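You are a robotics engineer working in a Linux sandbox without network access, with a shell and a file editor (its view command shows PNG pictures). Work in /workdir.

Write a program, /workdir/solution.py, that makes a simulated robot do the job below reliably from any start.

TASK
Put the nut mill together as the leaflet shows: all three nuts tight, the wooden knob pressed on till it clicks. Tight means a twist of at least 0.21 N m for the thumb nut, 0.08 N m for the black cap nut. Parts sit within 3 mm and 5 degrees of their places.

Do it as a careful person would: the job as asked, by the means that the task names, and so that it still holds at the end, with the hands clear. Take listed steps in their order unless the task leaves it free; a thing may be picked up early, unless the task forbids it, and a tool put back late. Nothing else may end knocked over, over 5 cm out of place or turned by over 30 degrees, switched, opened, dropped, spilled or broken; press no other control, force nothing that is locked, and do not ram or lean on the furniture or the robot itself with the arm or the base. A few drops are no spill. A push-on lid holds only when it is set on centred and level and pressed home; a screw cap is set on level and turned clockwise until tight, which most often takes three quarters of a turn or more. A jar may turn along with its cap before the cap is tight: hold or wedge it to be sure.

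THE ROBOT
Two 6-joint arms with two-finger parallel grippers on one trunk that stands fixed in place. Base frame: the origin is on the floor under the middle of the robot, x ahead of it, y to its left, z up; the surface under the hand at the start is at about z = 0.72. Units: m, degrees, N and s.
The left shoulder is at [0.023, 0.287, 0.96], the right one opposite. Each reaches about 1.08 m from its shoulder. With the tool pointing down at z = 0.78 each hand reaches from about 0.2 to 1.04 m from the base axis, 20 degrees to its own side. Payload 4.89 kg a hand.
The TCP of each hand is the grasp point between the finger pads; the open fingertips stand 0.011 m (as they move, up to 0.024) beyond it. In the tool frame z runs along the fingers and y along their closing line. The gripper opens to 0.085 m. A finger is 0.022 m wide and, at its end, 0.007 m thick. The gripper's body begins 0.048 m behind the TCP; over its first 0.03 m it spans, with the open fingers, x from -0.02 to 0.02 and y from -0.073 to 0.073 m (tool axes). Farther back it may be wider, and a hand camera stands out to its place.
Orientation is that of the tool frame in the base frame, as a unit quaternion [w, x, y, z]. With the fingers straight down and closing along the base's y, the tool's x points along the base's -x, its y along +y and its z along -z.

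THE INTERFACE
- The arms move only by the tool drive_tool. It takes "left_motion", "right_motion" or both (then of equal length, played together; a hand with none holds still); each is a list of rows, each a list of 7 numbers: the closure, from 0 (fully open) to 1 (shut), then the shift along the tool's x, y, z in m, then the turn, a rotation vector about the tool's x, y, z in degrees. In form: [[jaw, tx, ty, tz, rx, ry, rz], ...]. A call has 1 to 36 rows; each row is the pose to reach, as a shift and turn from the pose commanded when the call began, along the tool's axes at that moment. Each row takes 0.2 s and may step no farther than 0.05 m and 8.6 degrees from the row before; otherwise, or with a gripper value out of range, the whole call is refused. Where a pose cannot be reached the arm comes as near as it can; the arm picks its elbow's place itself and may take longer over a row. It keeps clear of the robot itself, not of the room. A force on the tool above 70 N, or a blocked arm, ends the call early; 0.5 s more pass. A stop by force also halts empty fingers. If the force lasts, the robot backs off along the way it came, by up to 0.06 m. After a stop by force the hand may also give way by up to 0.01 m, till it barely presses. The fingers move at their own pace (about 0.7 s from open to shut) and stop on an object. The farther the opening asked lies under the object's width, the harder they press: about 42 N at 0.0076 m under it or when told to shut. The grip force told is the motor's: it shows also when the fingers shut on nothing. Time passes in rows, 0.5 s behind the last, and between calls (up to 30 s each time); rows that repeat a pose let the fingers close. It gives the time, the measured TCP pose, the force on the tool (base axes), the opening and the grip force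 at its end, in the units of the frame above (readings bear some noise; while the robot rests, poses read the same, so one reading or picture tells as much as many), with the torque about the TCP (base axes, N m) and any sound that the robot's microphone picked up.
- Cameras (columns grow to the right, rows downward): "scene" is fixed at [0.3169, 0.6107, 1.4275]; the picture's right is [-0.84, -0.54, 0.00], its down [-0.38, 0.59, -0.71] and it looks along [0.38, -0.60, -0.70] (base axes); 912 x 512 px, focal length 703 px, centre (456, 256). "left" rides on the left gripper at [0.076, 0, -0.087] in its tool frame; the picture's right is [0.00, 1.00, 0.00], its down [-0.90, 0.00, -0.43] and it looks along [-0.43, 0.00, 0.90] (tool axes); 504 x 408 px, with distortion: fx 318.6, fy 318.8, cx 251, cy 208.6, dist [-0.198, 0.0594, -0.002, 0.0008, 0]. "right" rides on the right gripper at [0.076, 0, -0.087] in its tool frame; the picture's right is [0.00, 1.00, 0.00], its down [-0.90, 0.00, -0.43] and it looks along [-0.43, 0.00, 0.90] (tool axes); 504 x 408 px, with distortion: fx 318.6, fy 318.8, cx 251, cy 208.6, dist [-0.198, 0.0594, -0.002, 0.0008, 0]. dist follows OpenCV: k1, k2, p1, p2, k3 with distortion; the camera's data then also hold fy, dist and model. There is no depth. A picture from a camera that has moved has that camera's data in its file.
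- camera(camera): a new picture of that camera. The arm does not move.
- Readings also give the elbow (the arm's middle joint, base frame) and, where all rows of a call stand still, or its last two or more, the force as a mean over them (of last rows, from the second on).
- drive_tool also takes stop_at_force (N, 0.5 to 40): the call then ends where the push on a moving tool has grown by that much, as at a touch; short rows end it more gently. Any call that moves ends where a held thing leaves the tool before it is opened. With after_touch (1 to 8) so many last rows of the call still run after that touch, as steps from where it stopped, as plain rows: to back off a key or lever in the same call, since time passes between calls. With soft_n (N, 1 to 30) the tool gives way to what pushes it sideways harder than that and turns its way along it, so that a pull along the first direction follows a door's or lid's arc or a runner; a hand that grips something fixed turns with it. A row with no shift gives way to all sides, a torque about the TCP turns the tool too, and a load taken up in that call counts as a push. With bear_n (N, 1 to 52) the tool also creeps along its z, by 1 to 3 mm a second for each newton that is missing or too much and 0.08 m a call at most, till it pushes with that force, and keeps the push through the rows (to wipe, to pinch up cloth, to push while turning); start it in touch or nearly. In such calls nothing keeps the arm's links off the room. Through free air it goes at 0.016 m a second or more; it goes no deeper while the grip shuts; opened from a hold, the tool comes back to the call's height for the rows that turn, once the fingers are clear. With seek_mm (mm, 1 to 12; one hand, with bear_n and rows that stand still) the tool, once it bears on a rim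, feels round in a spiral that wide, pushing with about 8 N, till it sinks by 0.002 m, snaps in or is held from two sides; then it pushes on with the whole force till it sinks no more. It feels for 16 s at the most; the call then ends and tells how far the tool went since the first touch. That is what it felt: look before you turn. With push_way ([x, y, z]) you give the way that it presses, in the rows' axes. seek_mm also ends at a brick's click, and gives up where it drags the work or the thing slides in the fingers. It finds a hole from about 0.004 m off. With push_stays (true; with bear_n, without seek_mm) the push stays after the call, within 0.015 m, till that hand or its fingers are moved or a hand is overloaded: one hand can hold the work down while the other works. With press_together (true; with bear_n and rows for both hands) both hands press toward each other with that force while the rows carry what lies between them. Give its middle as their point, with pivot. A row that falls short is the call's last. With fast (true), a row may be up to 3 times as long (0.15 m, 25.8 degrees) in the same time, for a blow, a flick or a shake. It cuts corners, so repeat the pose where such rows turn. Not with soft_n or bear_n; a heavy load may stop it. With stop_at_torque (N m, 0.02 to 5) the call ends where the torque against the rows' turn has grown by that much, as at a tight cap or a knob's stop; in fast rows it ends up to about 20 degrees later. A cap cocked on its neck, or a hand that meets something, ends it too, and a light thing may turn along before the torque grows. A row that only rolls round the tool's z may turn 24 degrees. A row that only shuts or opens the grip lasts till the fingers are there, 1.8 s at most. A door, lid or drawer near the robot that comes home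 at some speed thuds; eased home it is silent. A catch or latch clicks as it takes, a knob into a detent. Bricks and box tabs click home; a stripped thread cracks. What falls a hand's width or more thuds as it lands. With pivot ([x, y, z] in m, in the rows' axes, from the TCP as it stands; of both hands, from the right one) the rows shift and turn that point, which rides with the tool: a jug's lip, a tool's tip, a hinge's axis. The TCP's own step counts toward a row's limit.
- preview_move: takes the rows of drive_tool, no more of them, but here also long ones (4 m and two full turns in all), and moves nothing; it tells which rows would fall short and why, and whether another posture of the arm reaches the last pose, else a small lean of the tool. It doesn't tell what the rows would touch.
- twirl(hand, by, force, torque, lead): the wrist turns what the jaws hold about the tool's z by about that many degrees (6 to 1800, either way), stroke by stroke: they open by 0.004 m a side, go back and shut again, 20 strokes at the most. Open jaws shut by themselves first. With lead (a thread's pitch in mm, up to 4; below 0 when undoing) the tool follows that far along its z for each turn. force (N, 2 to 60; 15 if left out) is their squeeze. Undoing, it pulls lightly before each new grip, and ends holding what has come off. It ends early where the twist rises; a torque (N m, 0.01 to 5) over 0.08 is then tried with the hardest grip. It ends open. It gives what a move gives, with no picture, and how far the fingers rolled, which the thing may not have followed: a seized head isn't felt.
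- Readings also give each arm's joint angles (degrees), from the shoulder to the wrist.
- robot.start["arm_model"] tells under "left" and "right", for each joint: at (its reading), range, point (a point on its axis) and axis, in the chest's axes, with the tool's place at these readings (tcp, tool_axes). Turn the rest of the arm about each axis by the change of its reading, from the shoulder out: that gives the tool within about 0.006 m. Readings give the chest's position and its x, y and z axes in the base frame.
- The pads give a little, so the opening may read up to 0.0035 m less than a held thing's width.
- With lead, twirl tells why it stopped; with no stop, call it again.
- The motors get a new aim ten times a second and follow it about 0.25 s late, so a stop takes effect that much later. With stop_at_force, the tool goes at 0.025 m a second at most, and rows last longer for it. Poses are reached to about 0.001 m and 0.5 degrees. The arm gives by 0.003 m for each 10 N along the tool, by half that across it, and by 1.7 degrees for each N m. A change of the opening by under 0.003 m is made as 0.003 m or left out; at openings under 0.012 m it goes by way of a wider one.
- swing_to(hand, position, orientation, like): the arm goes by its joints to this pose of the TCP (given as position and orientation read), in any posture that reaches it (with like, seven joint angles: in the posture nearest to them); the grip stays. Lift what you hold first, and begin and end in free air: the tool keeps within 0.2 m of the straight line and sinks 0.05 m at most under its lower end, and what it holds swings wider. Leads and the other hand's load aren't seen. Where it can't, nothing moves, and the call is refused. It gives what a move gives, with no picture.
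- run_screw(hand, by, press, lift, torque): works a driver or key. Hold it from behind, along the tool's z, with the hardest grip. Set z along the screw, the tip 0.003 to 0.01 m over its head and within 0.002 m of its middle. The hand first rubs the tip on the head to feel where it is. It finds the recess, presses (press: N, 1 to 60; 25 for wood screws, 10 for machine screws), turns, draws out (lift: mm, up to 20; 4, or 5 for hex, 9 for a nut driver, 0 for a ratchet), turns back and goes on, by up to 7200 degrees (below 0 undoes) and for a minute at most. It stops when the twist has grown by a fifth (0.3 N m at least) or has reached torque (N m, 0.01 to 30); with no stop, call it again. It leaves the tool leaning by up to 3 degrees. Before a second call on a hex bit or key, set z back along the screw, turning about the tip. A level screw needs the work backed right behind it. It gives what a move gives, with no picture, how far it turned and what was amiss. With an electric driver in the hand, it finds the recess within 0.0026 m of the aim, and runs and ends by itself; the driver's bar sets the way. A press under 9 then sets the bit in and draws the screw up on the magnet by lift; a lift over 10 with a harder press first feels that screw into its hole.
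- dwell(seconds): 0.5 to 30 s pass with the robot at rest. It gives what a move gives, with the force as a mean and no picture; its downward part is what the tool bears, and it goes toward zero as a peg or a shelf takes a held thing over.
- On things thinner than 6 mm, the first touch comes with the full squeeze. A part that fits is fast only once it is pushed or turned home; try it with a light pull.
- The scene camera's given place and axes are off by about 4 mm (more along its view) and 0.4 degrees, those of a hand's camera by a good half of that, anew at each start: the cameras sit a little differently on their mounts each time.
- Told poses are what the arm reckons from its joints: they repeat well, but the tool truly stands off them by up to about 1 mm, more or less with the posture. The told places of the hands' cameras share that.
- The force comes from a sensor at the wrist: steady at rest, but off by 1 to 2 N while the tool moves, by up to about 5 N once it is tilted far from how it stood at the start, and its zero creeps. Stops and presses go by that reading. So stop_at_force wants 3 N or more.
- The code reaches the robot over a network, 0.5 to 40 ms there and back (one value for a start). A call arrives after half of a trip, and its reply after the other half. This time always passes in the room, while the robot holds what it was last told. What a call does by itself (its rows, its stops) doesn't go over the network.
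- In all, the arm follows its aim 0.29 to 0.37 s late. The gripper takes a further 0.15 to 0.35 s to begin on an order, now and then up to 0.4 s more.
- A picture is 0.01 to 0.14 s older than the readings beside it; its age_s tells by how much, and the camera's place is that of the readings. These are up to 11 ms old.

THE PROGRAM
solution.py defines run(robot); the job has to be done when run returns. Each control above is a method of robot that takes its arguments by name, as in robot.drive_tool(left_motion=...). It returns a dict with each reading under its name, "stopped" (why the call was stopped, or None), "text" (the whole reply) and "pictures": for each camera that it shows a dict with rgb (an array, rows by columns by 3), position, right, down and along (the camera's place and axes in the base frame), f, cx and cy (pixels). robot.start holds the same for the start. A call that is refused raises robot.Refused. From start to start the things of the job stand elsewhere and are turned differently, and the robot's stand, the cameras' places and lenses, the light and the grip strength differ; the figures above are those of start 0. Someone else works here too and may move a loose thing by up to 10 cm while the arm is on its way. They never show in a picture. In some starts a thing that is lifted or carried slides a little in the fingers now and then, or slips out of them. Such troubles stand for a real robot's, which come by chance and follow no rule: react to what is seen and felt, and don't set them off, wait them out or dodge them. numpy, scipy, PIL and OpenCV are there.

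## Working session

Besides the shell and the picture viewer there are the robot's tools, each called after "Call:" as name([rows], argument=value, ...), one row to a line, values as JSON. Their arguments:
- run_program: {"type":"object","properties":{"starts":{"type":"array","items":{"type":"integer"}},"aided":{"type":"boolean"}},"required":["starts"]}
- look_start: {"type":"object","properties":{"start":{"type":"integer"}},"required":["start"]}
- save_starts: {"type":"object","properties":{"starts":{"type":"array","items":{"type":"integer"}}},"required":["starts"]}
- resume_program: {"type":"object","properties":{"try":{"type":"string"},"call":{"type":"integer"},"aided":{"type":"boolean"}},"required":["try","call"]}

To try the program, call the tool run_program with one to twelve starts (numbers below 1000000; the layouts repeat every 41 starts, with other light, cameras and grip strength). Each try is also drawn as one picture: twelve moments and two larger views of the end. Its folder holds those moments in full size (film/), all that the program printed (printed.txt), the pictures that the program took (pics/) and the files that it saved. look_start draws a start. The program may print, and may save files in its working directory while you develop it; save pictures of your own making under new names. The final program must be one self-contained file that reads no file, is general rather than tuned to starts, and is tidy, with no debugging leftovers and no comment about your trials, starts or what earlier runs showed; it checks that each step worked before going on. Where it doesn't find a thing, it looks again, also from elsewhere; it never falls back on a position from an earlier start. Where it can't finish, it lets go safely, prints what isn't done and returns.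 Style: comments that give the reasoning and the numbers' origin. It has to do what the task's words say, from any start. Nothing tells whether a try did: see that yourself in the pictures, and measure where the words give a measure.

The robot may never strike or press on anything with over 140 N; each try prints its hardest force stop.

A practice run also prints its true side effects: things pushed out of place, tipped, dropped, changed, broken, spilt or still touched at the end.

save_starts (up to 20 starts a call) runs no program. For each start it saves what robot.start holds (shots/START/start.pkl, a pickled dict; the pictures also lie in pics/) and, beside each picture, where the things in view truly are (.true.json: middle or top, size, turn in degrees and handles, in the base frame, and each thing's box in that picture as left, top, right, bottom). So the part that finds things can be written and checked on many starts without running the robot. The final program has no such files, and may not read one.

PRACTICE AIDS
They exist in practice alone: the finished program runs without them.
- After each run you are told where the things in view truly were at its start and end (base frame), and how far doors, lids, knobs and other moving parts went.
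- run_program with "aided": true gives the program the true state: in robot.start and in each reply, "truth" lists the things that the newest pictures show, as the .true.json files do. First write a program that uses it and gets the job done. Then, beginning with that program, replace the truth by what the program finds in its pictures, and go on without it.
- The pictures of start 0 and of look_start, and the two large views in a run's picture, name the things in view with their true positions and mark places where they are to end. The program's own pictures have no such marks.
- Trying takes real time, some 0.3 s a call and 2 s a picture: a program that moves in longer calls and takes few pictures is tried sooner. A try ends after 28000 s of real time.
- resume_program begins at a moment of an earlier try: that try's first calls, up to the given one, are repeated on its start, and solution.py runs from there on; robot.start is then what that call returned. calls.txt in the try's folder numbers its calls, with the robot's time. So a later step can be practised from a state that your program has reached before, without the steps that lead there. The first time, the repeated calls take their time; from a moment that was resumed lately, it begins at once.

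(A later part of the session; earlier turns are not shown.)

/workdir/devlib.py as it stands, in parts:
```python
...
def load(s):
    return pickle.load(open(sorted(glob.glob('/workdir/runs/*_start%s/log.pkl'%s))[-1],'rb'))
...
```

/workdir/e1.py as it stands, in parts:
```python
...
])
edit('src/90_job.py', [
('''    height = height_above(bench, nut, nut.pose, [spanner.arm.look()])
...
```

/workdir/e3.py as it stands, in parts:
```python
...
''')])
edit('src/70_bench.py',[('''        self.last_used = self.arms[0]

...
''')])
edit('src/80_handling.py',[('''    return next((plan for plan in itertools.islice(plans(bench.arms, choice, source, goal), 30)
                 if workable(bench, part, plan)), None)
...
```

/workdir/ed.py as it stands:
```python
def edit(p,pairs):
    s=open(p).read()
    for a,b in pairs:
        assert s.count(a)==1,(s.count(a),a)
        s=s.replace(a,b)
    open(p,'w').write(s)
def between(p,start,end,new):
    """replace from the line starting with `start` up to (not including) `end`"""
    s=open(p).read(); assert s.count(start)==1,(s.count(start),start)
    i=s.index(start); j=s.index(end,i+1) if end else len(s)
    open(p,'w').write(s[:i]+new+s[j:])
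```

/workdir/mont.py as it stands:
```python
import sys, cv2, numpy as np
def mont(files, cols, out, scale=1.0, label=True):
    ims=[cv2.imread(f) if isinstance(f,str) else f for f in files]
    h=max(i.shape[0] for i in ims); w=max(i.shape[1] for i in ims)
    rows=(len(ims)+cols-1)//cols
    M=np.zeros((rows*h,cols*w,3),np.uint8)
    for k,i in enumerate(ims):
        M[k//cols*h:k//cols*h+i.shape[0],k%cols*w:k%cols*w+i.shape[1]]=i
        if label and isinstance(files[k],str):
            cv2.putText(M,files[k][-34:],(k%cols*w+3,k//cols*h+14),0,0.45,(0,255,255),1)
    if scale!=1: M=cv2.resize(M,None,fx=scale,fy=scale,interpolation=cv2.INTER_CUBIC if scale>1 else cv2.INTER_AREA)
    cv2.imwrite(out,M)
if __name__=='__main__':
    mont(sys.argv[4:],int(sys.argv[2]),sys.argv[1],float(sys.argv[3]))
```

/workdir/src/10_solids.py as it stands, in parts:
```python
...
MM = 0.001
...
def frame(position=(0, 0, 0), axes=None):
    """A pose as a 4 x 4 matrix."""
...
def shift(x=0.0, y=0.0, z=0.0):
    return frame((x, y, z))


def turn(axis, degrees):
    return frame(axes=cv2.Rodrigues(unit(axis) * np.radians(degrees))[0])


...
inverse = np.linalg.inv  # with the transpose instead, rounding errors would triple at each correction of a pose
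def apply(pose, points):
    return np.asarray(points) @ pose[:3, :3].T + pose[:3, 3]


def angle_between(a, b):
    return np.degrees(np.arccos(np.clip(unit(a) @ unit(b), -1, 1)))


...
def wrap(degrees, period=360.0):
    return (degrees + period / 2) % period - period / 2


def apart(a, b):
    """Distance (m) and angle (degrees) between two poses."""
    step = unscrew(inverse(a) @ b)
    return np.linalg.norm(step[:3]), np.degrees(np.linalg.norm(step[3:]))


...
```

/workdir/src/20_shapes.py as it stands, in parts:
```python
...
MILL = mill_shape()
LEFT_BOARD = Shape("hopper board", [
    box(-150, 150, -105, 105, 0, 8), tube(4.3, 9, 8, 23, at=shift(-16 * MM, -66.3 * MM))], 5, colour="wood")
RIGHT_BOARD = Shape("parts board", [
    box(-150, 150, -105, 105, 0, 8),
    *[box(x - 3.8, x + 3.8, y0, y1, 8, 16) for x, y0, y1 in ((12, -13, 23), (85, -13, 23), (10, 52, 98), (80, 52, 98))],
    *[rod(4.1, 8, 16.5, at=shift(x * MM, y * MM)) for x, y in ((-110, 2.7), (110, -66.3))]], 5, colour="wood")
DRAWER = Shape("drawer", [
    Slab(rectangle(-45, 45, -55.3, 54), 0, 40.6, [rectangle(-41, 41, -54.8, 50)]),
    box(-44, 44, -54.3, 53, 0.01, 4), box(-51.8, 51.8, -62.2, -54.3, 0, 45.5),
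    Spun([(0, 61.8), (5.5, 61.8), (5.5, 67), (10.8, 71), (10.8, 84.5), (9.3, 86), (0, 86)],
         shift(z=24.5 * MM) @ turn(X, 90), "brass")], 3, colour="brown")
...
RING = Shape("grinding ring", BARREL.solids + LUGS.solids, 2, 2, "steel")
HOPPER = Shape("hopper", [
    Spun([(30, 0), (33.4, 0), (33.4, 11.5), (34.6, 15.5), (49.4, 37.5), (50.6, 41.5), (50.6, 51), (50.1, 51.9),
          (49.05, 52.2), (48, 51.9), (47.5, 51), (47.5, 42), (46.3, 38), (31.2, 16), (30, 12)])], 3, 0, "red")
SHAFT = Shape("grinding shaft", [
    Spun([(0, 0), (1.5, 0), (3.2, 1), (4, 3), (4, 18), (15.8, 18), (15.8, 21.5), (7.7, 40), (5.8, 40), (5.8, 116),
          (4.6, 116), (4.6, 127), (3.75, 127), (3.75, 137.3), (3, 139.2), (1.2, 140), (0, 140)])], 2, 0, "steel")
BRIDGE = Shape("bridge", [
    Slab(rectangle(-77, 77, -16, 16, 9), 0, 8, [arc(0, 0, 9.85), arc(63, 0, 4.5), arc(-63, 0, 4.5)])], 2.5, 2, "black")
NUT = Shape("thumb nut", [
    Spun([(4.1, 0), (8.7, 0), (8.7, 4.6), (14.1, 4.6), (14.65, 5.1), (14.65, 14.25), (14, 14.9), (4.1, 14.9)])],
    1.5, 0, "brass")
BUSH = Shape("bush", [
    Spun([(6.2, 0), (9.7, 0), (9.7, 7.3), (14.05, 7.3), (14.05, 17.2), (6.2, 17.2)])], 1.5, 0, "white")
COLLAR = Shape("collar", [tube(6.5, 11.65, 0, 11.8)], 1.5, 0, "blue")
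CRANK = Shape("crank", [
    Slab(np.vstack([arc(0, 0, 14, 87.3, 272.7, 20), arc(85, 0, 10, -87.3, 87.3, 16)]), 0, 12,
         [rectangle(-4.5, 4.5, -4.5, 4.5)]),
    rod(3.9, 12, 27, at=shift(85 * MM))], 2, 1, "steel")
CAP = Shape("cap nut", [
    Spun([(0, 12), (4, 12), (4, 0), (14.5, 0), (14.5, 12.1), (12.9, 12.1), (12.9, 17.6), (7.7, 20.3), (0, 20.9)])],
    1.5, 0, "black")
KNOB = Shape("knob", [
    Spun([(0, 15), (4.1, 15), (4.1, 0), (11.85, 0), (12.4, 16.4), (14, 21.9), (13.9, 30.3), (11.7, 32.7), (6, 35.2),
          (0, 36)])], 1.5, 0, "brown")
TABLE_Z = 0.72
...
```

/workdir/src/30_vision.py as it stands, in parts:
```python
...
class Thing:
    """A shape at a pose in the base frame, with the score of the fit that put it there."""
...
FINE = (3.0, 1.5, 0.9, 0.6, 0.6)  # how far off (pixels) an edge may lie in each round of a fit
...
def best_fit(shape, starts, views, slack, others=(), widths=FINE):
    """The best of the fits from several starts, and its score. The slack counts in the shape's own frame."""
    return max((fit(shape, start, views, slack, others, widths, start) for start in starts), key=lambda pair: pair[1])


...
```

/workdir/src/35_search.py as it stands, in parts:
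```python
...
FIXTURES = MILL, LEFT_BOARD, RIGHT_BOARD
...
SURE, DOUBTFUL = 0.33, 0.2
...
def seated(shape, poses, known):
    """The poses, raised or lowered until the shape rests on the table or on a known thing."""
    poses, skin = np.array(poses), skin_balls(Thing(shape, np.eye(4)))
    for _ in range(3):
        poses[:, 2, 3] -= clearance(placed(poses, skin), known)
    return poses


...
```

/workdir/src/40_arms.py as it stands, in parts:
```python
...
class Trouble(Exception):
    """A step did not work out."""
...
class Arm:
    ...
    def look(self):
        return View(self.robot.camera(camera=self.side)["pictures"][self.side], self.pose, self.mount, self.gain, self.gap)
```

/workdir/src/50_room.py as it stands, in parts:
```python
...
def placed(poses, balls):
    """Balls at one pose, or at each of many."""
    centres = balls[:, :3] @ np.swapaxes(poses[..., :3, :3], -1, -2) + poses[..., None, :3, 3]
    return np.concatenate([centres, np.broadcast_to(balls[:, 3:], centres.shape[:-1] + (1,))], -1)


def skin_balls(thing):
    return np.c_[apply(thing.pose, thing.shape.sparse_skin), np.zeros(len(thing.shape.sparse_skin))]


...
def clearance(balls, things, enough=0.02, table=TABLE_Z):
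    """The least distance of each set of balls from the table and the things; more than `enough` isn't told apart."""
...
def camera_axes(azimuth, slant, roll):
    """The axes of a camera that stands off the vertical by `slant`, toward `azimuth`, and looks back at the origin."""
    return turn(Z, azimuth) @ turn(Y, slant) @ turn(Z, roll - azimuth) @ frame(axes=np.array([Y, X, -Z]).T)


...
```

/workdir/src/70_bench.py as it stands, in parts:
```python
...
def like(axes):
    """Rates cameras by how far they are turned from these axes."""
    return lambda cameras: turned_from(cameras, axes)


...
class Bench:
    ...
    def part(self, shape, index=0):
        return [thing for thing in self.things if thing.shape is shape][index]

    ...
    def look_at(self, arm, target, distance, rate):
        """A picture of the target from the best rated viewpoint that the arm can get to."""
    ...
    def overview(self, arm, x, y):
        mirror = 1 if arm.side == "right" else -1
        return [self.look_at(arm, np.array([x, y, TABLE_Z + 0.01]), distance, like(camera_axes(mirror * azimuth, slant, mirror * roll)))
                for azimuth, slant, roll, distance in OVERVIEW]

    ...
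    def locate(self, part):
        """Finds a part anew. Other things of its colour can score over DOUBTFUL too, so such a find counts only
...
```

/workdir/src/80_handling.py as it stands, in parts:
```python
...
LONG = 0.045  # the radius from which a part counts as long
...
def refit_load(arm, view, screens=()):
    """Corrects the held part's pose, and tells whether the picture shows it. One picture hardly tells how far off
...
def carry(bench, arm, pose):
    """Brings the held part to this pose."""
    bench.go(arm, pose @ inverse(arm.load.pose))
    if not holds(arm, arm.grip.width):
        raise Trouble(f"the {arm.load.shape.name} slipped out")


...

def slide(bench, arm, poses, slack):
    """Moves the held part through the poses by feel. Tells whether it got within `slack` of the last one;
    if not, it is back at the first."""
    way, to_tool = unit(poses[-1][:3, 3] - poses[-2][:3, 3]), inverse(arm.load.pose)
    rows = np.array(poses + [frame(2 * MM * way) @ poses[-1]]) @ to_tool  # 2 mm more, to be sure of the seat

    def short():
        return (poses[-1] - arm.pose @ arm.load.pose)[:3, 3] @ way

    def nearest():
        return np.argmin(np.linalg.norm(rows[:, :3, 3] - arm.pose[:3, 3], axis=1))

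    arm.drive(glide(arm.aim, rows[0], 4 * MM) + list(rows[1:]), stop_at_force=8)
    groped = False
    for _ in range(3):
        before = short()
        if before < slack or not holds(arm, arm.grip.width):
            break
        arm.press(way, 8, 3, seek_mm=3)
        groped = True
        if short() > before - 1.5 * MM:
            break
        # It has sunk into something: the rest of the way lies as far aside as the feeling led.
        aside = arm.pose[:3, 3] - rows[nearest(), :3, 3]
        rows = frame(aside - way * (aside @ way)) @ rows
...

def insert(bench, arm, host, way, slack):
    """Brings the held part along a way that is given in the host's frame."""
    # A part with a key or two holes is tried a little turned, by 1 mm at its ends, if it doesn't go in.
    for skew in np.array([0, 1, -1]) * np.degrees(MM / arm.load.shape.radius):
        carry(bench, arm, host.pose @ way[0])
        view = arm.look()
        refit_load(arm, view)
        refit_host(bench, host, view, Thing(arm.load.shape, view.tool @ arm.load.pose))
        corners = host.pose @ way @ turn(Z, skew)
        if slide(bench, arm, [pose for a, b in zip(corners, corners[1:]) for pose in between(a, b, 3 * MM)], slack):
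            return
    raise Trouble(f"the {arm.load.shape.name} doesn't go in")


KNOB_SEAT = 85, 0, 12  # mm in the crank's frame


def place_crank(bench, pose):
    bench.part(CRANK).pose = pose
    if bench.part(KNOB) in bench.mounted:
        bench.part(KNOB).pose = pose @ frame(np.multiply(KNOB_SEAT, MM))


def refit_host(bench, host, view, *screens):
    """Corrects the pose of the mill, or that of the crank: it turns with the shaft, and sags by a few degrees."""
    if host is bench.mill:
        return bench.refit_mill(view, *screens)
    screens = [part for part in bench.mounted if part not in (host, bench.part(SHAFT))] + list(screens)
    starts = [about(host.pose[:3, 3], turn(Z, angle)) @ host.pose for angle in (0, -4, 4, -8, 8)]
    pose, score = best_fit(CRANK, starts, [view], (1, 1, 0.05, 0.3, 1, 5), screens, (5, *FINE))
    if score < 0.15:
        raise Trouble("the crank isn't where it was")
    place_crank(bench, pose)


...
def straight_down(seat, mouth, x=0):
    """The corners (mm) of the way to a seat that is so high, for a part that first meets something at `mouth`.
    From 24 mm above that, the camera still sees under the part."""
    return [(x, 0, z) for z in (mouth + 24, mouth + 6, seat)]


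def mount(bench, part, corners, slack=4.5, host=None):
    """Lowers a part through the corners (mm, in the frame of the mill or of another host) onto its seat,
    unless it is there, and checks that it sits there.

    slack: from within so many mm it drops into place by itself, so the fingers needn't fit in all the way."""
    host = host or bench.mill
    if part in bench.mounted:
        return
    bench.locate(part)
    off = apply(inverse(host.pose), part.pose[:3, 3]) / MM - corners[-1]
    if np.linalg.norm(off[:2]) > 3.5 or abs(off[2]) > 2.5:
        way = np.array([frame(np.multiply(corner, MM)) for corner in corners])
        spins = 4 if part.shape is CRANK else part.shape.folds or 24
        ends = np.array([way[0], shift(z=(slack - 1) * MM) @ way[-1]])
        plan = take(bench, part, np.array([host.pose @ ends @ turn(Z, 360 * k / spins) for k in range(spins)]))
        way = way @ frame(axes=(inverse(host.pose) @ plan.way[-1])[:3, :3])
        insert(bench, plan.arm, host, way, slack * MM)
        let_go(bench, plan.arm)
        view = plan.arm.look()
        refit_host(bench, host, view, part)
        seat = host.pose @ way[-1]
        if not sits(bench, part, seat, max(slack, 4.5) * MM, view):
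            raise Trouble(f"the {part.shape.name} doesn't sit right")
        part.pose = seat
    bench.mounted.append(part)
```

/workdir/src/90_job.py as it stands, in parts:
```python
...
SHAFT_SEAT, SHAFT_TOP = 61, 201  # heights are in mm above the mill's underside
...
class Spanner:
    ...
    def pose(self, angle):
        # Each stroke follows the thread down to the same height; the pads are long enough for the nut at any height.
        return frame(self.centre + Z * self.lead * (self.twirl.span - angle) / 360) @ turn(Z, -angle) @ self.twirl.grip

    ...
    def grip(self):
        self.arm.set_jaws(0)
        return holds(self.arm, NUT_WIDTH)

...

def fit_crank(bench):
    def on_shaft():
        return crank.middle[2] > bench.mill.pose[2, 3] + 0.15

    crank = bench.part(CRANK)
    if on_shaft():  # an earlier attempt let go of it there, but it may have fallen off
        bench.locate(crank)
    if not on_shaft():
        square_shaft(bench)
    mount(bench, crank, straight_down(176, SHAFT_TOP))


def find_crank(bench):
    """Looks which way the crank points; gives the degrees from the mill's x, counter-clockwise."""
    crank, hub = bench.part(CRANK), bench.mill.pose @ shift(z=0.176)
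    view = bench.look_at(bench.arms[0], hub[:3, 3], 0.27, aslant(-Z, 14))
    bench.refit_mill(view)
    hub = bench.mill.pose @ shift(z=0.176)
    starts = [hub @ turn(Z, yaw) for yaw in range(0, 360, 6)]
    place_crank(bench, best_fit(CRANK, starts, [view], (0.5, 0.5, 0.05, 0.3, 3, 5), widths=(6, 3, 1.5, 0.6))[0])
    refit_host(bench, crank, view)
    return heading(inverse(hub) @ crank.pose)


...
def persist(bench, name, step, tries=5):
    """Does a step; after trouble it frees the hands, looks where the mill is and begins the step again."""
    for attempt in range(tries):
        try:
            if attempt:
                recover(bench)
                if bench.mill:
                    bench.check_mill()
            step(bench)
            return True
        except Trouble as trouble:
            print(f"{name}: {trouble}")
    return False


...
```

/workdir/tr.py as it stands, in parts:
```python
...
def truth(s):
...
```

```bash
cd /workdir && cat > e4.py <<'E'
from ed import *
edit('src/80_handling.py',[('''def slide(bench, arm, poses, slack):
    """Moves the held part through the poses by feel. Tells whether it got within `slack` of the last one;
    if not, it is back at the first."""
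''','''def slide(bench, arm, poses, slack, gropes):
    """Moves the held part through the poses; where it is stopped, it gropes for the way on, so many times at most.
    Tells whether it got within `slack` of the last pose; if not, it is back at the first."""
'''),('''    for _ in range(3):
        before = short()
''','''    for _ in range(gropes):
        before = short()
'''),
('''def mount(bench, part, corners, slack=4.5, host=None):
''','''def mount(bench, part, corners, slack=4.5, host=None, prepare=None):
'''),
('''    slack: from within so many mm it drops into place by itself, so the fingers needn't fit in all the way."""
    host = host or bench.mill
    if part in bench.mounted:
        return
    bench.locate(part)
    off = apply(inverse(host.pose), part.pose[:3, 3]) / MM - corners[-1]
    if np.linalg.norm(off[:2]) > 3.5 or abs(off[2]) > 2.5:
        way = np.array([frame(np.multiply(corner, MM)) for corner in corners])
''','''    slack: from within so many mm it drops into place by itself, so the fingers needn't fit in all the way.
    prepare: what has to be done to the seat first."""
    def off():
        return apply(inverse(host.pose), part.pose[:3, 3]) / MM - corners[-1]

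    host = host or bench.mill
    if part in bench.mounted:
        return
    if np.linalg.norm(off()[:2]) < 10:  # it has left the hand over its seat, and may have dropped into place
        part.pose, part.score = shift(z=-off()[2] * MM) @ part.pose, DOUBTFUL
    bench.locate(part)
    if np.linalg.norm(off()[:2]) > 3.5 or abs(off()[2]) > 2.5:
        if prepare and np.linalg.norm(off()[:2]) > 10:
            prepare(bench)
        way = np.array([frame(np.multiply(corner, MM)) for corner in corners])
''')])
between('src/80_handling.py','def insert(bench, arm, host, way, slack):','KNOB_SEAT = ','''def insert(bench, arm, host, way, slack):
    """Brings the held part along a way that is given in the host's frame."""
    shape = arm.load.shape
    if host is bench.mill:
        # A part with a key or two holes is tried a little turned, by 1 mm at its ends, if it doesn't go in.
        gropes, changes = 3, [turn(Z, skew) for skew in np.array([0, 1, -1]) * np.degrees(MM / shape.radius)]
    else:
        # The crank turns so easily that it would follow the groping. So the part is lifted and tried
        # 1.4 mm to every side: about as far off as its hole still finds the pin.
        gropes, changes = 0, [np.eye(4)] + [frame(apply(turn(Z, 120 * k + 60 * (k > 2)), 1.4 * MM * X)) for k in range(6)]
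    for change in changes:
        carry(bench, arm, host.pose @ way[0])
        view = arm.look()
        seen = refit_load(arm, view)
        # The way was chosen for the grip as it was taken. A long part always shows, unless it has swung far.
        if angle_between(arm.load.axis, inverse(arm.grip.pose)[:3, 2]) > 10 or (shape.radius > LONG and not seen):
            raise Trouble(f"the {shape.name} has swung in the fingers")
        refit_host(bench, host, view, Thing(shape, view.tool @ arm.load.pose))
        corners = host.pose @ way @ change
        if slide(bench, arm, [pose for a, b in zip(corners, corners[1:]) for pose in between(a, b, 3 * MM)], slack, gropes):
            return
    raise Trouble(f"the {shape.name} doesn't go in")


''')
edit('src/80_handling.py',[('''    pose, score = best_fit(CRANK, starts, [view], (1, 1, 0.05, 0.3, 1, 5), screens, (5, *FINE))''','''    pose, score = best_fit(CRANK, starts, [view], (1, 1, 0.05, 0.3, 0.5, 5), screens, (5, *FINE))'''),
('''or that of the crank: it turns with the shaft, and sags by a few degrees."""''','''or that of the crank, which turns with the shaft."""''')])
between('src/90_job.py','def fit_crank(bench):','def find_crank','''def fit_crank(bench):
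    mount(bench, bench.part(CRANK), straight_down(176, SHAFT_TOP), prepare=square_shaft)


''')
edit('src/90_job.py',[('''    starts = [hub @ turn(Z, yaw) for yaw in range(0, 360, 6)]
    place_crank(bench, best_fit(CRANK, starts, [view], (0.5, 0.5, 0.05, 0.3, 3, 5), widths=(6, 3, 1.5, 0.6))[0])
''','''    # Its weight sags it by 2.5 degrees, as far as the play of shaft and square allows; that hardly shows from above.
    starts = [hub @ turn(Z, yaw) @ turn(Y, 2.5) for yaw in range(0, 360, 6)]
    place_crank(bench, best_fit(CRANK, starts, [view], (0.5, 0.5, 0.05, 0.3, 0.5, 5), widths=(6, 3, 1.5, 0.6))[0])
'''),('''    for attempt in range(tries):
        try:
''','''    bench.misses = []
    for attempt in range(tries):
        try:
''')])
E
python e4.py; ./build.sh; cat build.sh; cat mock.py | head -120
```

```text
dups []
unused []
unused methods []
long [(1526, 136)]
#!/bin/bash
cd /workdir; cat src/[0-9]*.py "$@" > solution.py; python -m py_compile solution.py; python lint.py
"""Kinematic stand-in for the robot: catches Python bugs and planning failures. Vision is stubbed."""
import glob,pickle,sys,time,traceback,resource
exec(''.join(open(f).read() for f in sorted(glob.glob('/workdir/src/[0-9]*.py'))))
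np.set_printoptions(precision=3,suppress=True,linewidth=160)
SH=dict(mill=MILL,lboard=LEFT_BOARD,rboard=RIGHT_BOARD,drawer=DRAWER,ring=RING,hopper=HOPPER,shaft=SHAFT,bridge=BRIDGE,nut=NUT,bush=BUSH,collar=COLLAR,crank=CRANK,cap=CAP,knob=KNOB)
VERBOSE=False
class Refused(Exception): pass
class Robot:
    Refused=Refused
    def __init__(s,start):
        F=pickle.load(open('/workdir/v/found%d.pkl'%start,'rb')); s.W={}
        for h in F.values():
            for k,p in h.items():
                if k.rstrip('2') in SH: s.W[k]=Thing(SH[k.rstrip('2')],p.copy(),.5)
        s.mill=s.W['mill']; s.t=0; s.calls=0; s.pics=0
        s.pose={'left':frame((.65,.12,1.005))@DOWN,'right':frame((.65,-.38,1.02))@DOWN}; s.gap={'left':FULL_GAP,'right':FULL_GAP}
        s.hold={'left':None,'right':None}; s.M={'left':0,'right':0}; s.spin={}; s.heard=None; s.clicked=False
        s.start=s.reply(None)
    def reply(s,stopped):
        r={'stopped':stopped,'t':s.t}
        for h in s.pose:
            r[h+'_position']=s.pose[h][:3,3].copy(); r[h+'_orientation']=np.roll(Rotation.from_matrix(s.pose[h][:3,:3]).as_quat(),1)
            r[h+'_finger_gap']=s.gap[h]; r[h+'_contact_force']=[0,0,0]; r[h+'_moment']=[0,0,s.M[h]]
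        if s.heard: r['heard']=s.heard; s.heard=None
        return r
    def camera(s,camera):
        s.pics+=1; s.t+=.1; c=s.pose[camera]@NOMINAL_MOUNT
        return {'pictures':{camera:dict(rgb=np.zeros((408,504,3),np.uint8),right=c[:3,0],down=c[:3,1],along=c[:3,2],f=318.,cx=251,cy=208)}}
    def local(s,th): return inverse(s.mill.pose)@th.pose
    def jaws(s,h,want):
        if want>s.gap[h]:
            s.gap[h]=want
            if s.hold[h]:
                n=s.hold[h][0]; s.hold[h]=None; s.M[h]=0; th=s.W[n]; p=s.local(th)[:3,3]/MM
                if VERBOSE: print('   let go',n,p,'axis',th.axis)
                if n=='drawer' and abs(p[0])<2: th.pose=s.mill.pose@shift(0,min(p[1],-5.5)*MM,.01)
                for m,z in dict(ring=80,hopper=91.5,shaft=61,bridge=146,bush=146.5,collar=164,crank=176).items():
                    if n==m and np.hypot(*p[:2])<2:
                        if th.axis[2]<0: th.pose=th.pose@about(th.shape.middle,turn(Y,180))
                        th.pose[2,3]=s.mill.pose[2,3]+z*MM
                if n=='knob' and p[2]>150: th.pose[2,3]=s.mill.pose[2,3]+.194
            return
        if s.hold[h]: return
        best=None
        for n,th in s.W.items():
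            P=apply(inverse(s.pose[h])@th.pose,th.shape.skin); tip=fingertip(s.gap[h])
            P=P[(abs(P[:,0])<.011)&(P[:,2]<fingertip(s.gap[h])+.3*MM)&(P[:,2]>tip-.038)&(abs(P[:,1])<s.gap[h]/2)]
            if len(P) and (not best or np.ptp(P[:,1])>best[0]): best=np.ptp(P[:,1]),n
        if best and best[1]=='shaft' and s.local(s.W['shaft'])[2,3]>.05: s.gap[h]=.0086; return
        if best and best[0]>want:
            s.gap[h]=best[0]; s.hold[h]=best[1],inverse(s.pose[h])@s.W[best[1]].pose
            if VERBOSE: print('   holds',best[1],'%.1f'%(best[0]*1000),h,'lean %.0f'%leaning(s.pose[h]))
        else: s.gap[h]=want
    def drive_tool(s,left_motion=None,right_motion=None,**o):
        h='left' if left_motion else 'right'; rows=np.array(left_motion or right_motion); s.calls+=1
        assert 1<=len(rows)<=36 and 0<=rows[:,0].min() and rows[:,0].max()<=1,rows
        base=prev=s.pose[h]; stopped=None; s.t+=.6
        poses=[base@screw(np.r_[r[1:4],np.radians(r[4:])]) for r in rows]
        for a,b in zip([base]+poses,poses):
            d=unscrew(inverse(a)@b); ang=np.degrees(np.linalg.norm(d[3:])); roll=np.degrees(np.linalg.norm(d[3:5]))<.3 and np.linalg.norm(d[:3])<.002
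            if np.linalg.norm(d[:3])>.05 or ang>(24 if roll else 8.6): print('ROW TOO LONG',d[:3],np.degrees(d[3:]),where())
        room=posture(h,np.array(poses))[0].min()
        if room<0: print('  OUT OF REACH %.1f'%room,where())
        g0=s.gap[h]; s.jaws(h,(1-rows[0,0])*FULL_GAP)
        if len(rows)==1 and abs(g0-s.gap[h])>MM: s.t+=.8
        worst=(1,None)
        for p in poses:
            s.t+=max(.2,apart(s.pose[h],p)[0]/.025 if 'stop_at_force' in o else 0)
            if s.hold[h]:
                n,rel=s.hold[h]; th=s.W[n]; q=s.local(th)[:3,3]/MM; thread={'nut':(154,161),'nut2':(154,161),'cap':(188,196)}.get(n)
                turned=-np.degrees(unscrew(p@inverse(s.pose[h]))[5])
                if thread and abs(q[1])<3 and abs(q[0])<66 and q[2]>150 and q[2]<thread[1]+2.6 and (abs(turned)>.5 or n in s.spin):
                    if n=='cap' and s.spin.get(n,0)>2300 and apart(s.pose[{'left':'right','right':'left'}[h]],s.mill.pose)[0]>.3:
                        for m in('crank',)+(('knob',) if s.local(s.W['knob'])[2,3]>.15 else ()): s.W[m].pose=about(th.pose[:3,3],turn(Z,-turned))@s.W[m].pose
                    else:
                        s.spin[n]=s.spin.get(n,0)+turned; full=(thread[1]-thread[0])/1.25*360
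                        th.pose[2,3]=s.mill.pose[2,3]+max(thread[0],thread[1]-s.spin[n]/360*1.25)*MM; s.M[h]=max(0,s.spin[n]-full)*.0125
                        if s.M[h]>o.get('stop_at_torque',9): stopped='torque'
                else: th.pose=p@rel
            s.pose[h]=p
            for n,th in s.W.items():
                if not s.hold[h] or n!=s.hold[h][0]:
                    c=clearance(arm_balls(h,p,s.gap[h],stride=2),[th],.005,-np.inf); worst=min(worst,(float(c),n))
            if stopped: break
        if o.get('bear_n',0)>=30 and not s.clicked: s.clicked=True; s.heard='snap'; s.W['knob'].pose[2,3]=s.mill.pose[2,3]+.188
        if worst[0]<0 and VERBOSE: print('   touches %s %.1f'%(worst[1],worst[0]*1000),where())
        return s.reply(stopped)
def where(): return '/'.join(f.name for f in traceback.extract_stack()[3:-2] if f.name not in('drive','move','<lambda>','persist','run'))
def true_near(shape,pose,far=.012):
    c=[t for t in R.W.values() if t.shape is shape]; t=min(c,key=lambda t:np.linalg.norm(t.middle-apply(pose,shape.middle)))
    return t if np.linalg.norm(t.middle-apply(pose,shape.middle))<far else None
def fit(shape,pose,views,slack,others=(),widths=FINE,at=None):
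    t=true_near(shape,pose)
    if not t: return pose,0.05
    for v in views:
        if len(outline_in(v,t,[o for o in others if o.shape is not shape])[0])<25: print('  few edge points',shape.name,len(outline_in(v,t,others)[0]),where())
    if shape in(MILL,CRANK,DRAWER): return t.pose.copy(),.5
    return frame(t.middle-apply(pose,shape.middle))@pose,.5
def settle(shape,poses,views,known):
    t=true_near(shape,poses[0]); return Thing(shape,t.pose.copy(),.5) if t else Thing(shape,poses[0],.05)
class Search:
    def __init__(s,views,low,high,known): s.low,s.high,s.known=low,high,list(known)
    def find(s,shape,hints=(),places=5):
        for t in R.W.values():
            if t.shape is shape and np.all(t.middle[:2]>s.low) and np.all(t.middle[:2]<s.high) and not any(k.shape is shape and np.linalg.norm(k.middle-t.middle)<.02 for k in s.known): return Thing(shape,t.pose.copy(),.5)
        return Thing(shape,np.eye(4))
calibrate=face=face_mill=balance=lambda *a:None
face_ring=lambda pose,*a:(pose,.3)
nudged=lambda shape,poses,views:poses[8:]
colour_match=lambda *a:1.
_persist=persist
def persist(bench,name,step,tries=2):
    t,c=R.t,time.process_time(); ok=_persist(bench,name,step,tries)
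    if VERBOSE: print('== %s sim %.0f cpu %.1f'%(name,R.t-t,time.process_time()-c))
    elif time.process_time()-c>12: print('  slow %s cpu %.0f'%(name,time.process_time()-c))
    return ok
_aside=set_aside
def set_aside(bench,part,*a,**k):
    t=time.process_time(); r=_aside(bench,part,*a,**k); print('  set aside',part.shape.name,r,'%.1fs'%(time.process_time()-t)); return r
if __name__=='__main__':
```

```bash
cd /workdir && sed -n 1526p solution.py; tail -22 mock.py; cat par.sh; ls v/found*.pkl | tr '\n' ' '
```

```text
        return [self.look_at(arm, np.array([x, y, TABLE_Z + 0.01]), distance, like(camera_axes(mirror * azimuth, slant, mirror * roll)))
        return Thing(shape,np.eye(4))
calibrate=face=face_mill=balance=lambda *a:None
face_ring=lambda pose,*a:(pose,.3)
nudged=lambda shape,poses,views:poses[8:]
colour_match=lambda *a:1.
_persist=persist
def persist(bench,name,step,tries=2):
    t,c=R.t,time.process_time(); ok=_persist(bench,name,step,tries)
    if VERBOSE: print('== %s sim %.0f cpu %.1f'%(name,R.t-t,time.process_time()-c))
    elif time.process_time()-c>12: print('  slow %s cpu %.0f'%(name,time.process_time()-c))
    return ok
_aside=set_aside
def set_aside(bench,part,*a,**k):
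    t=time.process_time(); r=_aside(bench,part,*a,**k); print('  set aside',part.shape.name,r,'%.1fs'%(time.process_time()-t)); return r
if __name__=='__main__':
    A=sys.argv[1:]; VERBOSE='v' in A; A=[a for a in A if a!='v']
    ALL=sorted(int(f[16:-4]) for f in glob.glob('/workdir/v/found*.pkl'))
    for start in ALL[int(A[0][1])::2] if A[0][0]=='h' else map(int,A):
        print('#### start',start); R=Robot(start); c=time.process_time()
        try: run(R)
        except Exception: traceback.print_exc(file=sys.stdout)
#!/bin/bash
export OMP_NUM_THREADS=1 OPENBLAS_NUM_THREADS=1; python $1 h0 > v/o1.txt 2>&1 & python $1 h1 > v/o2.txt 2>&1; wait; sort -s -n -k1,1 v/o1.txt v/o2.txt | cut -c1-${2:-130}
v/found41.pkl v/found42.pkl v/found43.pkl v/found44.pkl v/found45.pkl v/found46.pkl v/found47.pkl v/found48.pkl v/found49.pkl v/found50.pkl v/found51.pkl v/found52.pkl v/found53.pkl v/found54.pkl v/found55.pkl v/found63.pkl 
```

```bash
cd /workdir && python - <<'E'
from ed import *
edit('src/70_bench.py',[('''        mirror = 1 if arm.side == "right" else -1
        return [self.look_at(arm, np.array([x, y, TABLE_Z + 0.01]), distance, like(camera_axes(mirror * azimuth, slant, mirror * roll)))
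''','''        mirror, target = 1 if arm.side == "right" else -1, np.array([x, y, TABLE_Z + 0.01])
        return [self.look_at(arm, target, distance, like(camera_axes(mirror * azimuth, slant, mirror * roll)))
''')])
E
./build.sh; (export OMP_NUM_THREADS=1 OPENBLAS_NUM_THREADS=1; nohup python mock.py h0 > v/m0.log 2>&1 &  nohup python mock.py h1 > v/m1.log 2>&1 & ); cat tr.py; ls shots | wc -l; ls shots/29 shots/29/pics; python - <<'E'
import pickle,json,glob,sys
sys.path.insert(0,'/workdir')
from tr import truth
T=truth(9)
for t in (T.values() if isinstance(T,dict) else T): print(str(t)[:260])
E
```

```text
dups []
unused []
unused methods []
long []
import json,glob,pickle
def truth(s):
    out={}
    for c in ['scene','left','right']:
        d=json.load(open(f'shots/{s}/pics/000_{c}.true.json'))
        k=0
        for t in d['things']:
            n=t['name']
            key=(n,tuple(t['centre']))
            out[key]=t
    return list(out.values())
44
shots/29:
pics
start.pkl

shots/29/pics:
000_left.json
000_left.png
000_left.true.json
000_right.json
000_right.png
000_right.true.json
000_scene.json
000_scene.png
000_scene.true.json
{'name': 'mill body', 'centre': [0.681, -0.122, 0.805], 'size': [0.19, 0.15, 0.17], 'yaw': -90.0, 'tilt': 0, 'foot_top_z': [0.72, 0.89], 'box': [341, 110, 518, 232]}
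{'name': 'catch drawer', 'centre': [0.769, 0.103, 0.751], 'size': [0.104, 0.14, 0.046], 'yaw': -82.0, 'tilt': 0, 'foot_top_z': [0.728, 0.774], 'box': [486, 193, 519, 268]}
{'name': 'grinding ring', 'centre': [0.64, 0.246, 0.74], 'size': [0.058, 0.07, 0.024], 'yaw': 0.0, 'tilt': 0, 'foot_top_z': [0.728, 0.752]}
{'name': 'red hopper', 'centre': [0.806, 0.288, 0.751], 'size': [0.102, 0.102, 0.052], 'yaw': 178.0, 'tilt': 10, 'foot_top_z': [0.713, 0.789]}
{'name': 'grinding shaft', 'centre': [0.602, 0.089, 0.734], 'size': [0.033, 0.032, 0.14], 'yaw': -84.0, 'tilt': 101, 'foot_top_z': [0.705, 0.764]}
{'name': 'black bridge', 'centre': [0.789, -0.435, 0.74], 'size': [0.154, 0.032, 0.008], 'yaw': -81.0, 'tilt': 0, 'foot_top_z': [0.736, 0.744], 'box': [150, 217, 251, 250]}
{'name': 'white bush', 'centre': [0.679, -0.383, 0.737], 'size': [0.028, 0.027, 0.018], 'yaw': 36.0, 'tilt': 0, 'foot_top_z': [0.728, 0.745], 'box': [222, 153, 243, 176]}
{'name': 'blue collar', 'centre': [0.679, -0.565, 0.732], 'size': [0.024, 0.024, 0.012], 'yaw': 84.0, 'tilt': 35, 'foot_top_z': [0.719, 0.745], 'box': [99, 154, 116, 173]}
{'name': 'mill crank', 'centre': [0.642, -0.502, 0.744], 'size': [0.109, 0.028, 0.027], 'yaw': -180.0, 'tilt': 17, 'foot_top_z': [0.727, 0.762], 'box': [129, 96, 159, 178]}
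{'name': 'thumb nut', 'centre': [0.637, -0.256, 0.733], 'size': [0.03, 0.029, 0.015], 'yaw': 107.0, 'tilt': 43, 'foot_top_z': [0.716, 0.749], 'box': [318, 122, 337, 145]}
{'name': 'thumb nut', 'centre': [0.752, -0.567, 0.727], 'size': [0.03, 0.029, 0.015], 'yaw': 60.0, 'tilt': 0, 'foot_top_z': [0.72, 0.735], 'box': [105, 199, 126, 219]}
{'name': 'black cap nut', 'centre': [0.787, -0.265, 0.738], 'size': [0.03, 0.029, 0.021], 'yaw': -104.0, 'tilt': 0, 'foot_top_z': [0.728, 0.749], 'box': [301, 221, 321, 242]}
{'name': 'wooden knob', 'centre': [0.656, -0.313, 0.742], 'size': [0.028, 0.028, 0.036], 'yaw': -10.0, 'tilt': 85, 'foot_top_z': [0.726, 0.757], 'box': [273, 133, 297, 164]}
{'name': 'mill parts board', 'centre': [0.711, -0.402, 0.728], 'size': [0.3, 0.21, 0.017], 'yaw': -81.0, 'tilt': 0, 'foot_top_z': [0.72, 0.737], 'box': [102, 92, 328, 256]}
{'name': 'hopper board', 'centre': [0.709, 0.146, 0.731], 'size': [0.3, 0.21, 0.023], 'yaw': -90.0, 'tilt': 0, 'foot_top_z': [0.72, 0.743], 'box': [452, 114, 518, 240]}
{'name': 'small zip bag', 'centre': [0.882, -0.319, 0.722], 'corners': [[0.916, -0.274, 0.722], [0.851, -0.272, 0.722], [0.848, -0.366, 0.722], [0.913, -0.369, 0.722]], 'top_z': 0.723, 'box': [245, 260, 301, 291]}
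```

```bash
cd /workdir && cat > t73.py <<'E'
"""approximate layouts for the mock from the truth files -> v/found{1000+k}.pkl"""
from vl import *
from tr import truth as tru
K=dict(zip(('mill body','hopper board','mill parts board','catch drawer','grinding ring','red hopper','grinding shaft','black bridge','thumb nut','white bush','blue collar','mill crank','black cap nut','wooden knob'),
 (('mill',MILL),('lboard',LEFT_BOARD),('rboard',RIGHT_BOARD),('drawer',DRAWER),('ring',RING),('hopper',HOPPER),('shaft',SHAFT),('bridge',BRIDGE),('nut',NUT),('bush',BUSH),('collar',COLLAR),('crank',CRANK),('cap',CAP),('knob',KNOB))))
rng=np.random.default_rng(1)
def build(s):
    T=[t for t in tru(s) if t['name'] in K]; T.sort(key=lambda t:(K[t['name']][1] not in FIXTURES,t['tilt']>3)); out={}; known=[]
    for t in T:
        key,shape=K[t['name']]; key+='2'*(key in out)
        if key in out or any(np.linalg.norm(k.middle-t['centre'])<.004 for k in known): continue
        c=np.array(t['centre'])
        P=[]
        for toward in range(0,360,10) if t['tilt']>1 else (0,):
            R=turn(Z,toward)@turn(Y,t['tilt'])@turn(Z,-toward)
            spins=[R@turn(Z,a) for a in range(0,360,2)]; R=min(spins,key=lambda r:abs(wrap(np.degrees(np.arctan2(r[1,0],r[0,0]))-t['yaw'])))
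            P.append(frame(c)@R@frame(-shape.middle))
        P=np.array(P)
        if shape in FIXTURES: p=P[0]; p[2,3]=TABLE_Z
        else:
            g=clearance(placed(P,skin_balls(Thing(shape,np.eye(4)))),known); k=np.argmin(np.maximum(abs(g),1*MM)+rng.random(len(g))*.3*MM); p=seated(shape,[P[k]],known)[0]
        out[key]=p; known.append(Thing(shape,p))
    return out
if __name__=='__main__':
    F=pickle.load(open('v/found50.pkl','rb')); O=build(9)
    for h in F.values():
        for k,p in h.items():
            if k in O: print(k,'%.0f'%(apart(p,O[k])[0]*1000),'%.0f'%apart(p,O[k])[1],'%.0f'%angle_between(p[:3,2],O[k][:3,2]),end='; ')
    print()
    for s in range(15,41):
        O=build(s); miss=[k for k,_ in K.values() if k not in O]+['nut2']*('nut2' not in O)
        if miss: print(s,'missing',miss)
        else: pickle.dump({0:O},open('v/layout%d.pkl'%s,'wb'))
E
python t73.py; cat v/m0.log v/m1.log
```

```text
rboard 2 1 0; mill 1 1 0; bridge 2 179 0; crank 7 33 33; bush 1 41 0; collar 2 169 6; nut 2 72 0; nut2 3 28 27; cap 14 180 180; knob 25 133 91; lboard 1 180 0; mill 1 0 0; hopper 1 177 3; drawer 1 1 0; ring 1 0 0; shaft 6 49 6; 
18 missing ['lboard']
22 missing ['lboard']
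23 missing ['lboard']
24 missing ['rboard']
30 missing ['lboard', 'rboard']
31 missing ['rboard']
```

```bash
cd /workdir && python - <<'E'
from ed import *
edit('t73.py',[("        if shape in FIXTURES: p=P[0]; p[2,3]=TABLE_Z\n","        if shape in FIXTURES:\n            p=P[0]@turn(Z,180*(shape is LEFT_BOARD)); p[2,3]=TABLE_Z\n"),
("    T=[t for t in tru(s) if t['name'] in K]; ","""    T=[t for t in tru(s) if t['name'] in K]; m=[t for t in T if t['name']=='mill body'][0]['centre']
    for n,dy in (('hopper board',.27),('mill parts board',-.28)):
        if not any(t['name']==n for t in T): T.append(dict(name=n,centre=[m[0]+.01,m[1]+dy,.73],yaw=-90.,tilt=0))
    """)])
edit('mock.py',[("F=pickle.load(open('/workdir/v/found%d.pkl'%start,'rb'))","F=pickle.load(open('/workdir/v/%s%d.pkl'%('found' if start>40 else 'layout',start),'rb'))")])
E
python t73.py; sleep 420; cat v/m0.log v/m1.log
```

```text
rboard 2 1 0; mill 1 1 0; bridge 2 179 0; crank 7 33 33; bush 1 41 0; collar 2 169 6; nut 2 72 0; nut2 3 28 27; cap 14 180 180; knob 25 133 91; lboard 1 0 0; mill 1 0 0; hopper 1 177 3; drawer 3 1 0; ring 1 0 0; shaft 6 49 6; 
#### start 41
  set aside crank True 6.2s
  slow crank cpu 12
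  set aside knob True 3.1s
The nut mill is put together.
sim 1014 cpu 64 calls 419 pics 118 rss 153 ['104192', '48980', '0']
#### start 43
  set aside grinding shaft True 6.5s
  set aside grinding shaft True 5.5s
  set aside grinding shaft True 4.9s
  set aside grinding shaft True 5.6s
grinding shaft: no grip suits the grinding shaft
  set aside grinding shaft True 5.5s
  set aside grinding shaft True 5.5s
  set aside grinding shaft True 5.7s
  set aside grinding shaft True 5.7s
grinding shaft: no grip suits the grinding shaft
  slow grinding shaft cpu 58
Not done: grinding shaft, bridge, first thumb nut, second thumb nut, bush, collar, crank, cap nut, crank turned for the knob, knob, shaft centred, crank as in the leaflet
sim 405 cpu 69 calls 152 pics 73 rss 155 ['106736', '48980', '0']
#### start 45
cap nut: the right hand has no clear way
cap nut: the right hand has no clear way
Not done: cap nut, crank turned for the knob, knob, shaft centred, crank as in the leaflet
sim 712 cpu 34 calls 287 pics 98 rss 156 ['106376', '48980', '0']
#### start 47
  set aside cap nut True 3.9s
  set aside drawer True 1.7s
  few edge points mill body 0 fit_drawer/insert_drawer/insert/refit_host/refit_mill
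  slow drawer cpu 19
  set aside grinding shaft True 6.2s
  set aside grinding shaft True 6.9s
  set aside grinding shaft True 7.1s
  set aside grinding shaft True 7.5s
grinding shaft: no grip suits the grinding shaft
  set aside grinding shaft True 6.9s
  set aside grinding shaft True 6.9s
  set aside grinding shaft True 6.4s
  set aside grinding shaft True 7.0s
grinding shaft: no grip suits the grinding shaft
  slow grinding shaft cpu 72
Not done: grinding shaft, bridge, first thumb nut, second thumb nut, bush, collar, crank, cap nut, crank turned for the knob, knob, shaft centred, crank as in the leaflet
sim 571 cpu 101 calls 185 pics 81 rss 159 ['110152', '48980', '0']
#### start 49
  set aside grinding shaft True 6.7s
  set aside grinding shaft True 5.3s
  set aside grinding shaft True 6.1s
  set aside grinding shaft True 6.3s
grinding shaft: no grip suits the grinding shaft
  set aside grinding shaft True 6.5s
  set aside grinding shaft True 5.4s
  set aside grinding shaft True 6.1s
  set aside grinding shaft True 5.9s
grinding shaft: no grip suits the grinding shaft
  slow grinding shaft cpu 62
Not done: grinding shaft, bridge, first thumb nut, second thumb nut, bush, collar, crank, cap nut, crank turned for the knob, knob, shaft centred, crank as in the leaflet
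sim 415 cpu 72 calls 153 pics 73 rss 162 ['108008', '48980', '0']
#### start 51
  set aside bush True 10.4s
  few edge points mill body 7 fit_bush/mount/insert/refit_host/refit_mill
  slow bush cpu 26
The nut mill is put together.
sim 955 cpu 62 calls 399 pics 114 rss 163 ['110460', '48980', '0']
#### start 53
  set aside grinding shaft True 6.3s
  set aside grinding shaft True 5.9s
  set aside grinding shaft True 5.5s
  set aside grinding shaft True 5.7s
grinding shaft: no grip suits the grinding shaft
  set aside grinding shaft True 6.3s
  set aside grinding shaft True 5.3s
  set aside grinding shaft True 4.6s
  set aside grinding shaft True 4.3s
grinding shaft: no grip suits the grinding shaft
  slow grinding shaft cpu 57
Not done: grinding shaft, bridge, first thumb nut, second thumb nut, bush, collar, crank, cap nut, crank turned for the knob, knob, shaft centred, crank as in the leaflet
sim 426 cpu 68 calls 154 pics 73 rss 163 ['112516', '48980', '0']
#### start 42
  set aside grinding shaft True 7.5s
  set aside grinding shaft True 7.0s
  set aside grinding shaft True 6.0s
  set aside grinding shaft True 6.6s
grinding shaft: no grip suits the grinding shaft
  set aside grinding shaft True 6.8s
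  set aside grinding shaft True 6.9s
  set aside grinding shaft True 6.6s
  set aside grinding shaft True 6.6s
grinding shaft: no grip suits the grinding shaft
  slow grinding shaft cpu 71
Not done: grinding shaft, bridge, first thumb nut, second thumb nut, bush, collar, crank, cap nut, crank turned for the knob, knob, shaft centred, crank as in the leaflet
sim 422 cpu 82 calls 153 pics 73 rss 136 ['75144', '48276', '0']
#### start 44
  set aside drawer True 4.7s
  set aside grinding shaft True 5.8s
  set aside grinding shaft True 5.9s
  set aside grinding shaft True 5.8s
  set aside grinding shaft True 4.7s
grinding shaft: no grip suits the grinding shaft
  set aside grinding shaft True 3.9s
  set aside grinding shaft True 5.1s
  set aside grinding shaft True 5.0s
  set aside grinding shaft True 6.2s
grinding shaft: no grip suits the grinding shaft
  slow grinding shaft cpu 59
Not done: grinding shaft, bridge, first thumb nut, second thumb nut, bush, collar, crank, cap nut, crank turned for the knob, knob, shaft centred, crank as in the leaflet
sim 524 cpu 81 calls 169 pics 77 rss 142 ['88472', '48276', '0']
#### start 46
  set aside knob True 3.8s
  slow knob cpu 13
The nut mill is put together.
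sim 947 cpu 54 calls 399 pics 114 rss 153 ['105240', '48276', '0']
#### start 48
  set aside thumb nut True 3.7s
  set aside thumb nut True 4.0s
  set aside grinding shaft True 6.6s
  set aside grinding shaft True 6.7s
  set aside grinding shaft True 5.0s
  set aside grinding shaft True 4.9s
grinding shaft: no grip suits the grinding shaft
  set aside grinding shaft True 5.2s
  set aside grinding shaft True 7.0s
  set aside grinding shaft True 6.2s
  set aside grinding shaft True 6.3s
grinding shaft: no grip suits the grinding shaft
  slow grinding shaft cpu 65
Not done: grinding shaft, bridge, first thumb nut, second thumb nut, bush, collar, crank, cap nut, crank turned for the knob, knob, shaft centred, crank as in the leaflet
sim 547 cpu 83 calls 181 pics 81 rss 158 ['105088', '48276', '0']
#### start 50
  set aside cap nut True 11.9s
  few edge points mill body 7 fit_cap/mount/insert/refit_host/refit_mill
  slow cap nut cpu 22
The nut mill is put together.
sim 974 cpu 57 calls 402 pics 114 rss 161 ['108636', '49044', '0']
#### start 52
  set aside bush True 6.7s
  set aside thumb nut True 3.7s
  slow drawer cpu 16
  set aside grinding shaft True 7.5s
  set aside grinding shaft True 6.2s
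  set aside grinding shaft True 7.5s
  set aside grinding shaft True 7.2s
grinding shaft: no grip suits the grinding shaft
  set aside grinding shaft True 7.2s
  set aside grinding shaft True 7.1s
  set aside grinding shaft True 8.0s
  set aside grinding shaft True 6.4s
grinding shaft: no grip suits the grinding shaft
  slow grinding shaft cpu 70
Not done: grinding shaft, bridge, first thumb nut, second thumb nut, bush, collar, crank, cap nut, crank turned for the knob, knob, shaft centred, crank as in the leaflet
sim 481 cpu 93 calls 175 pics 81 rss 163 ['109752', '49044', '0']
```

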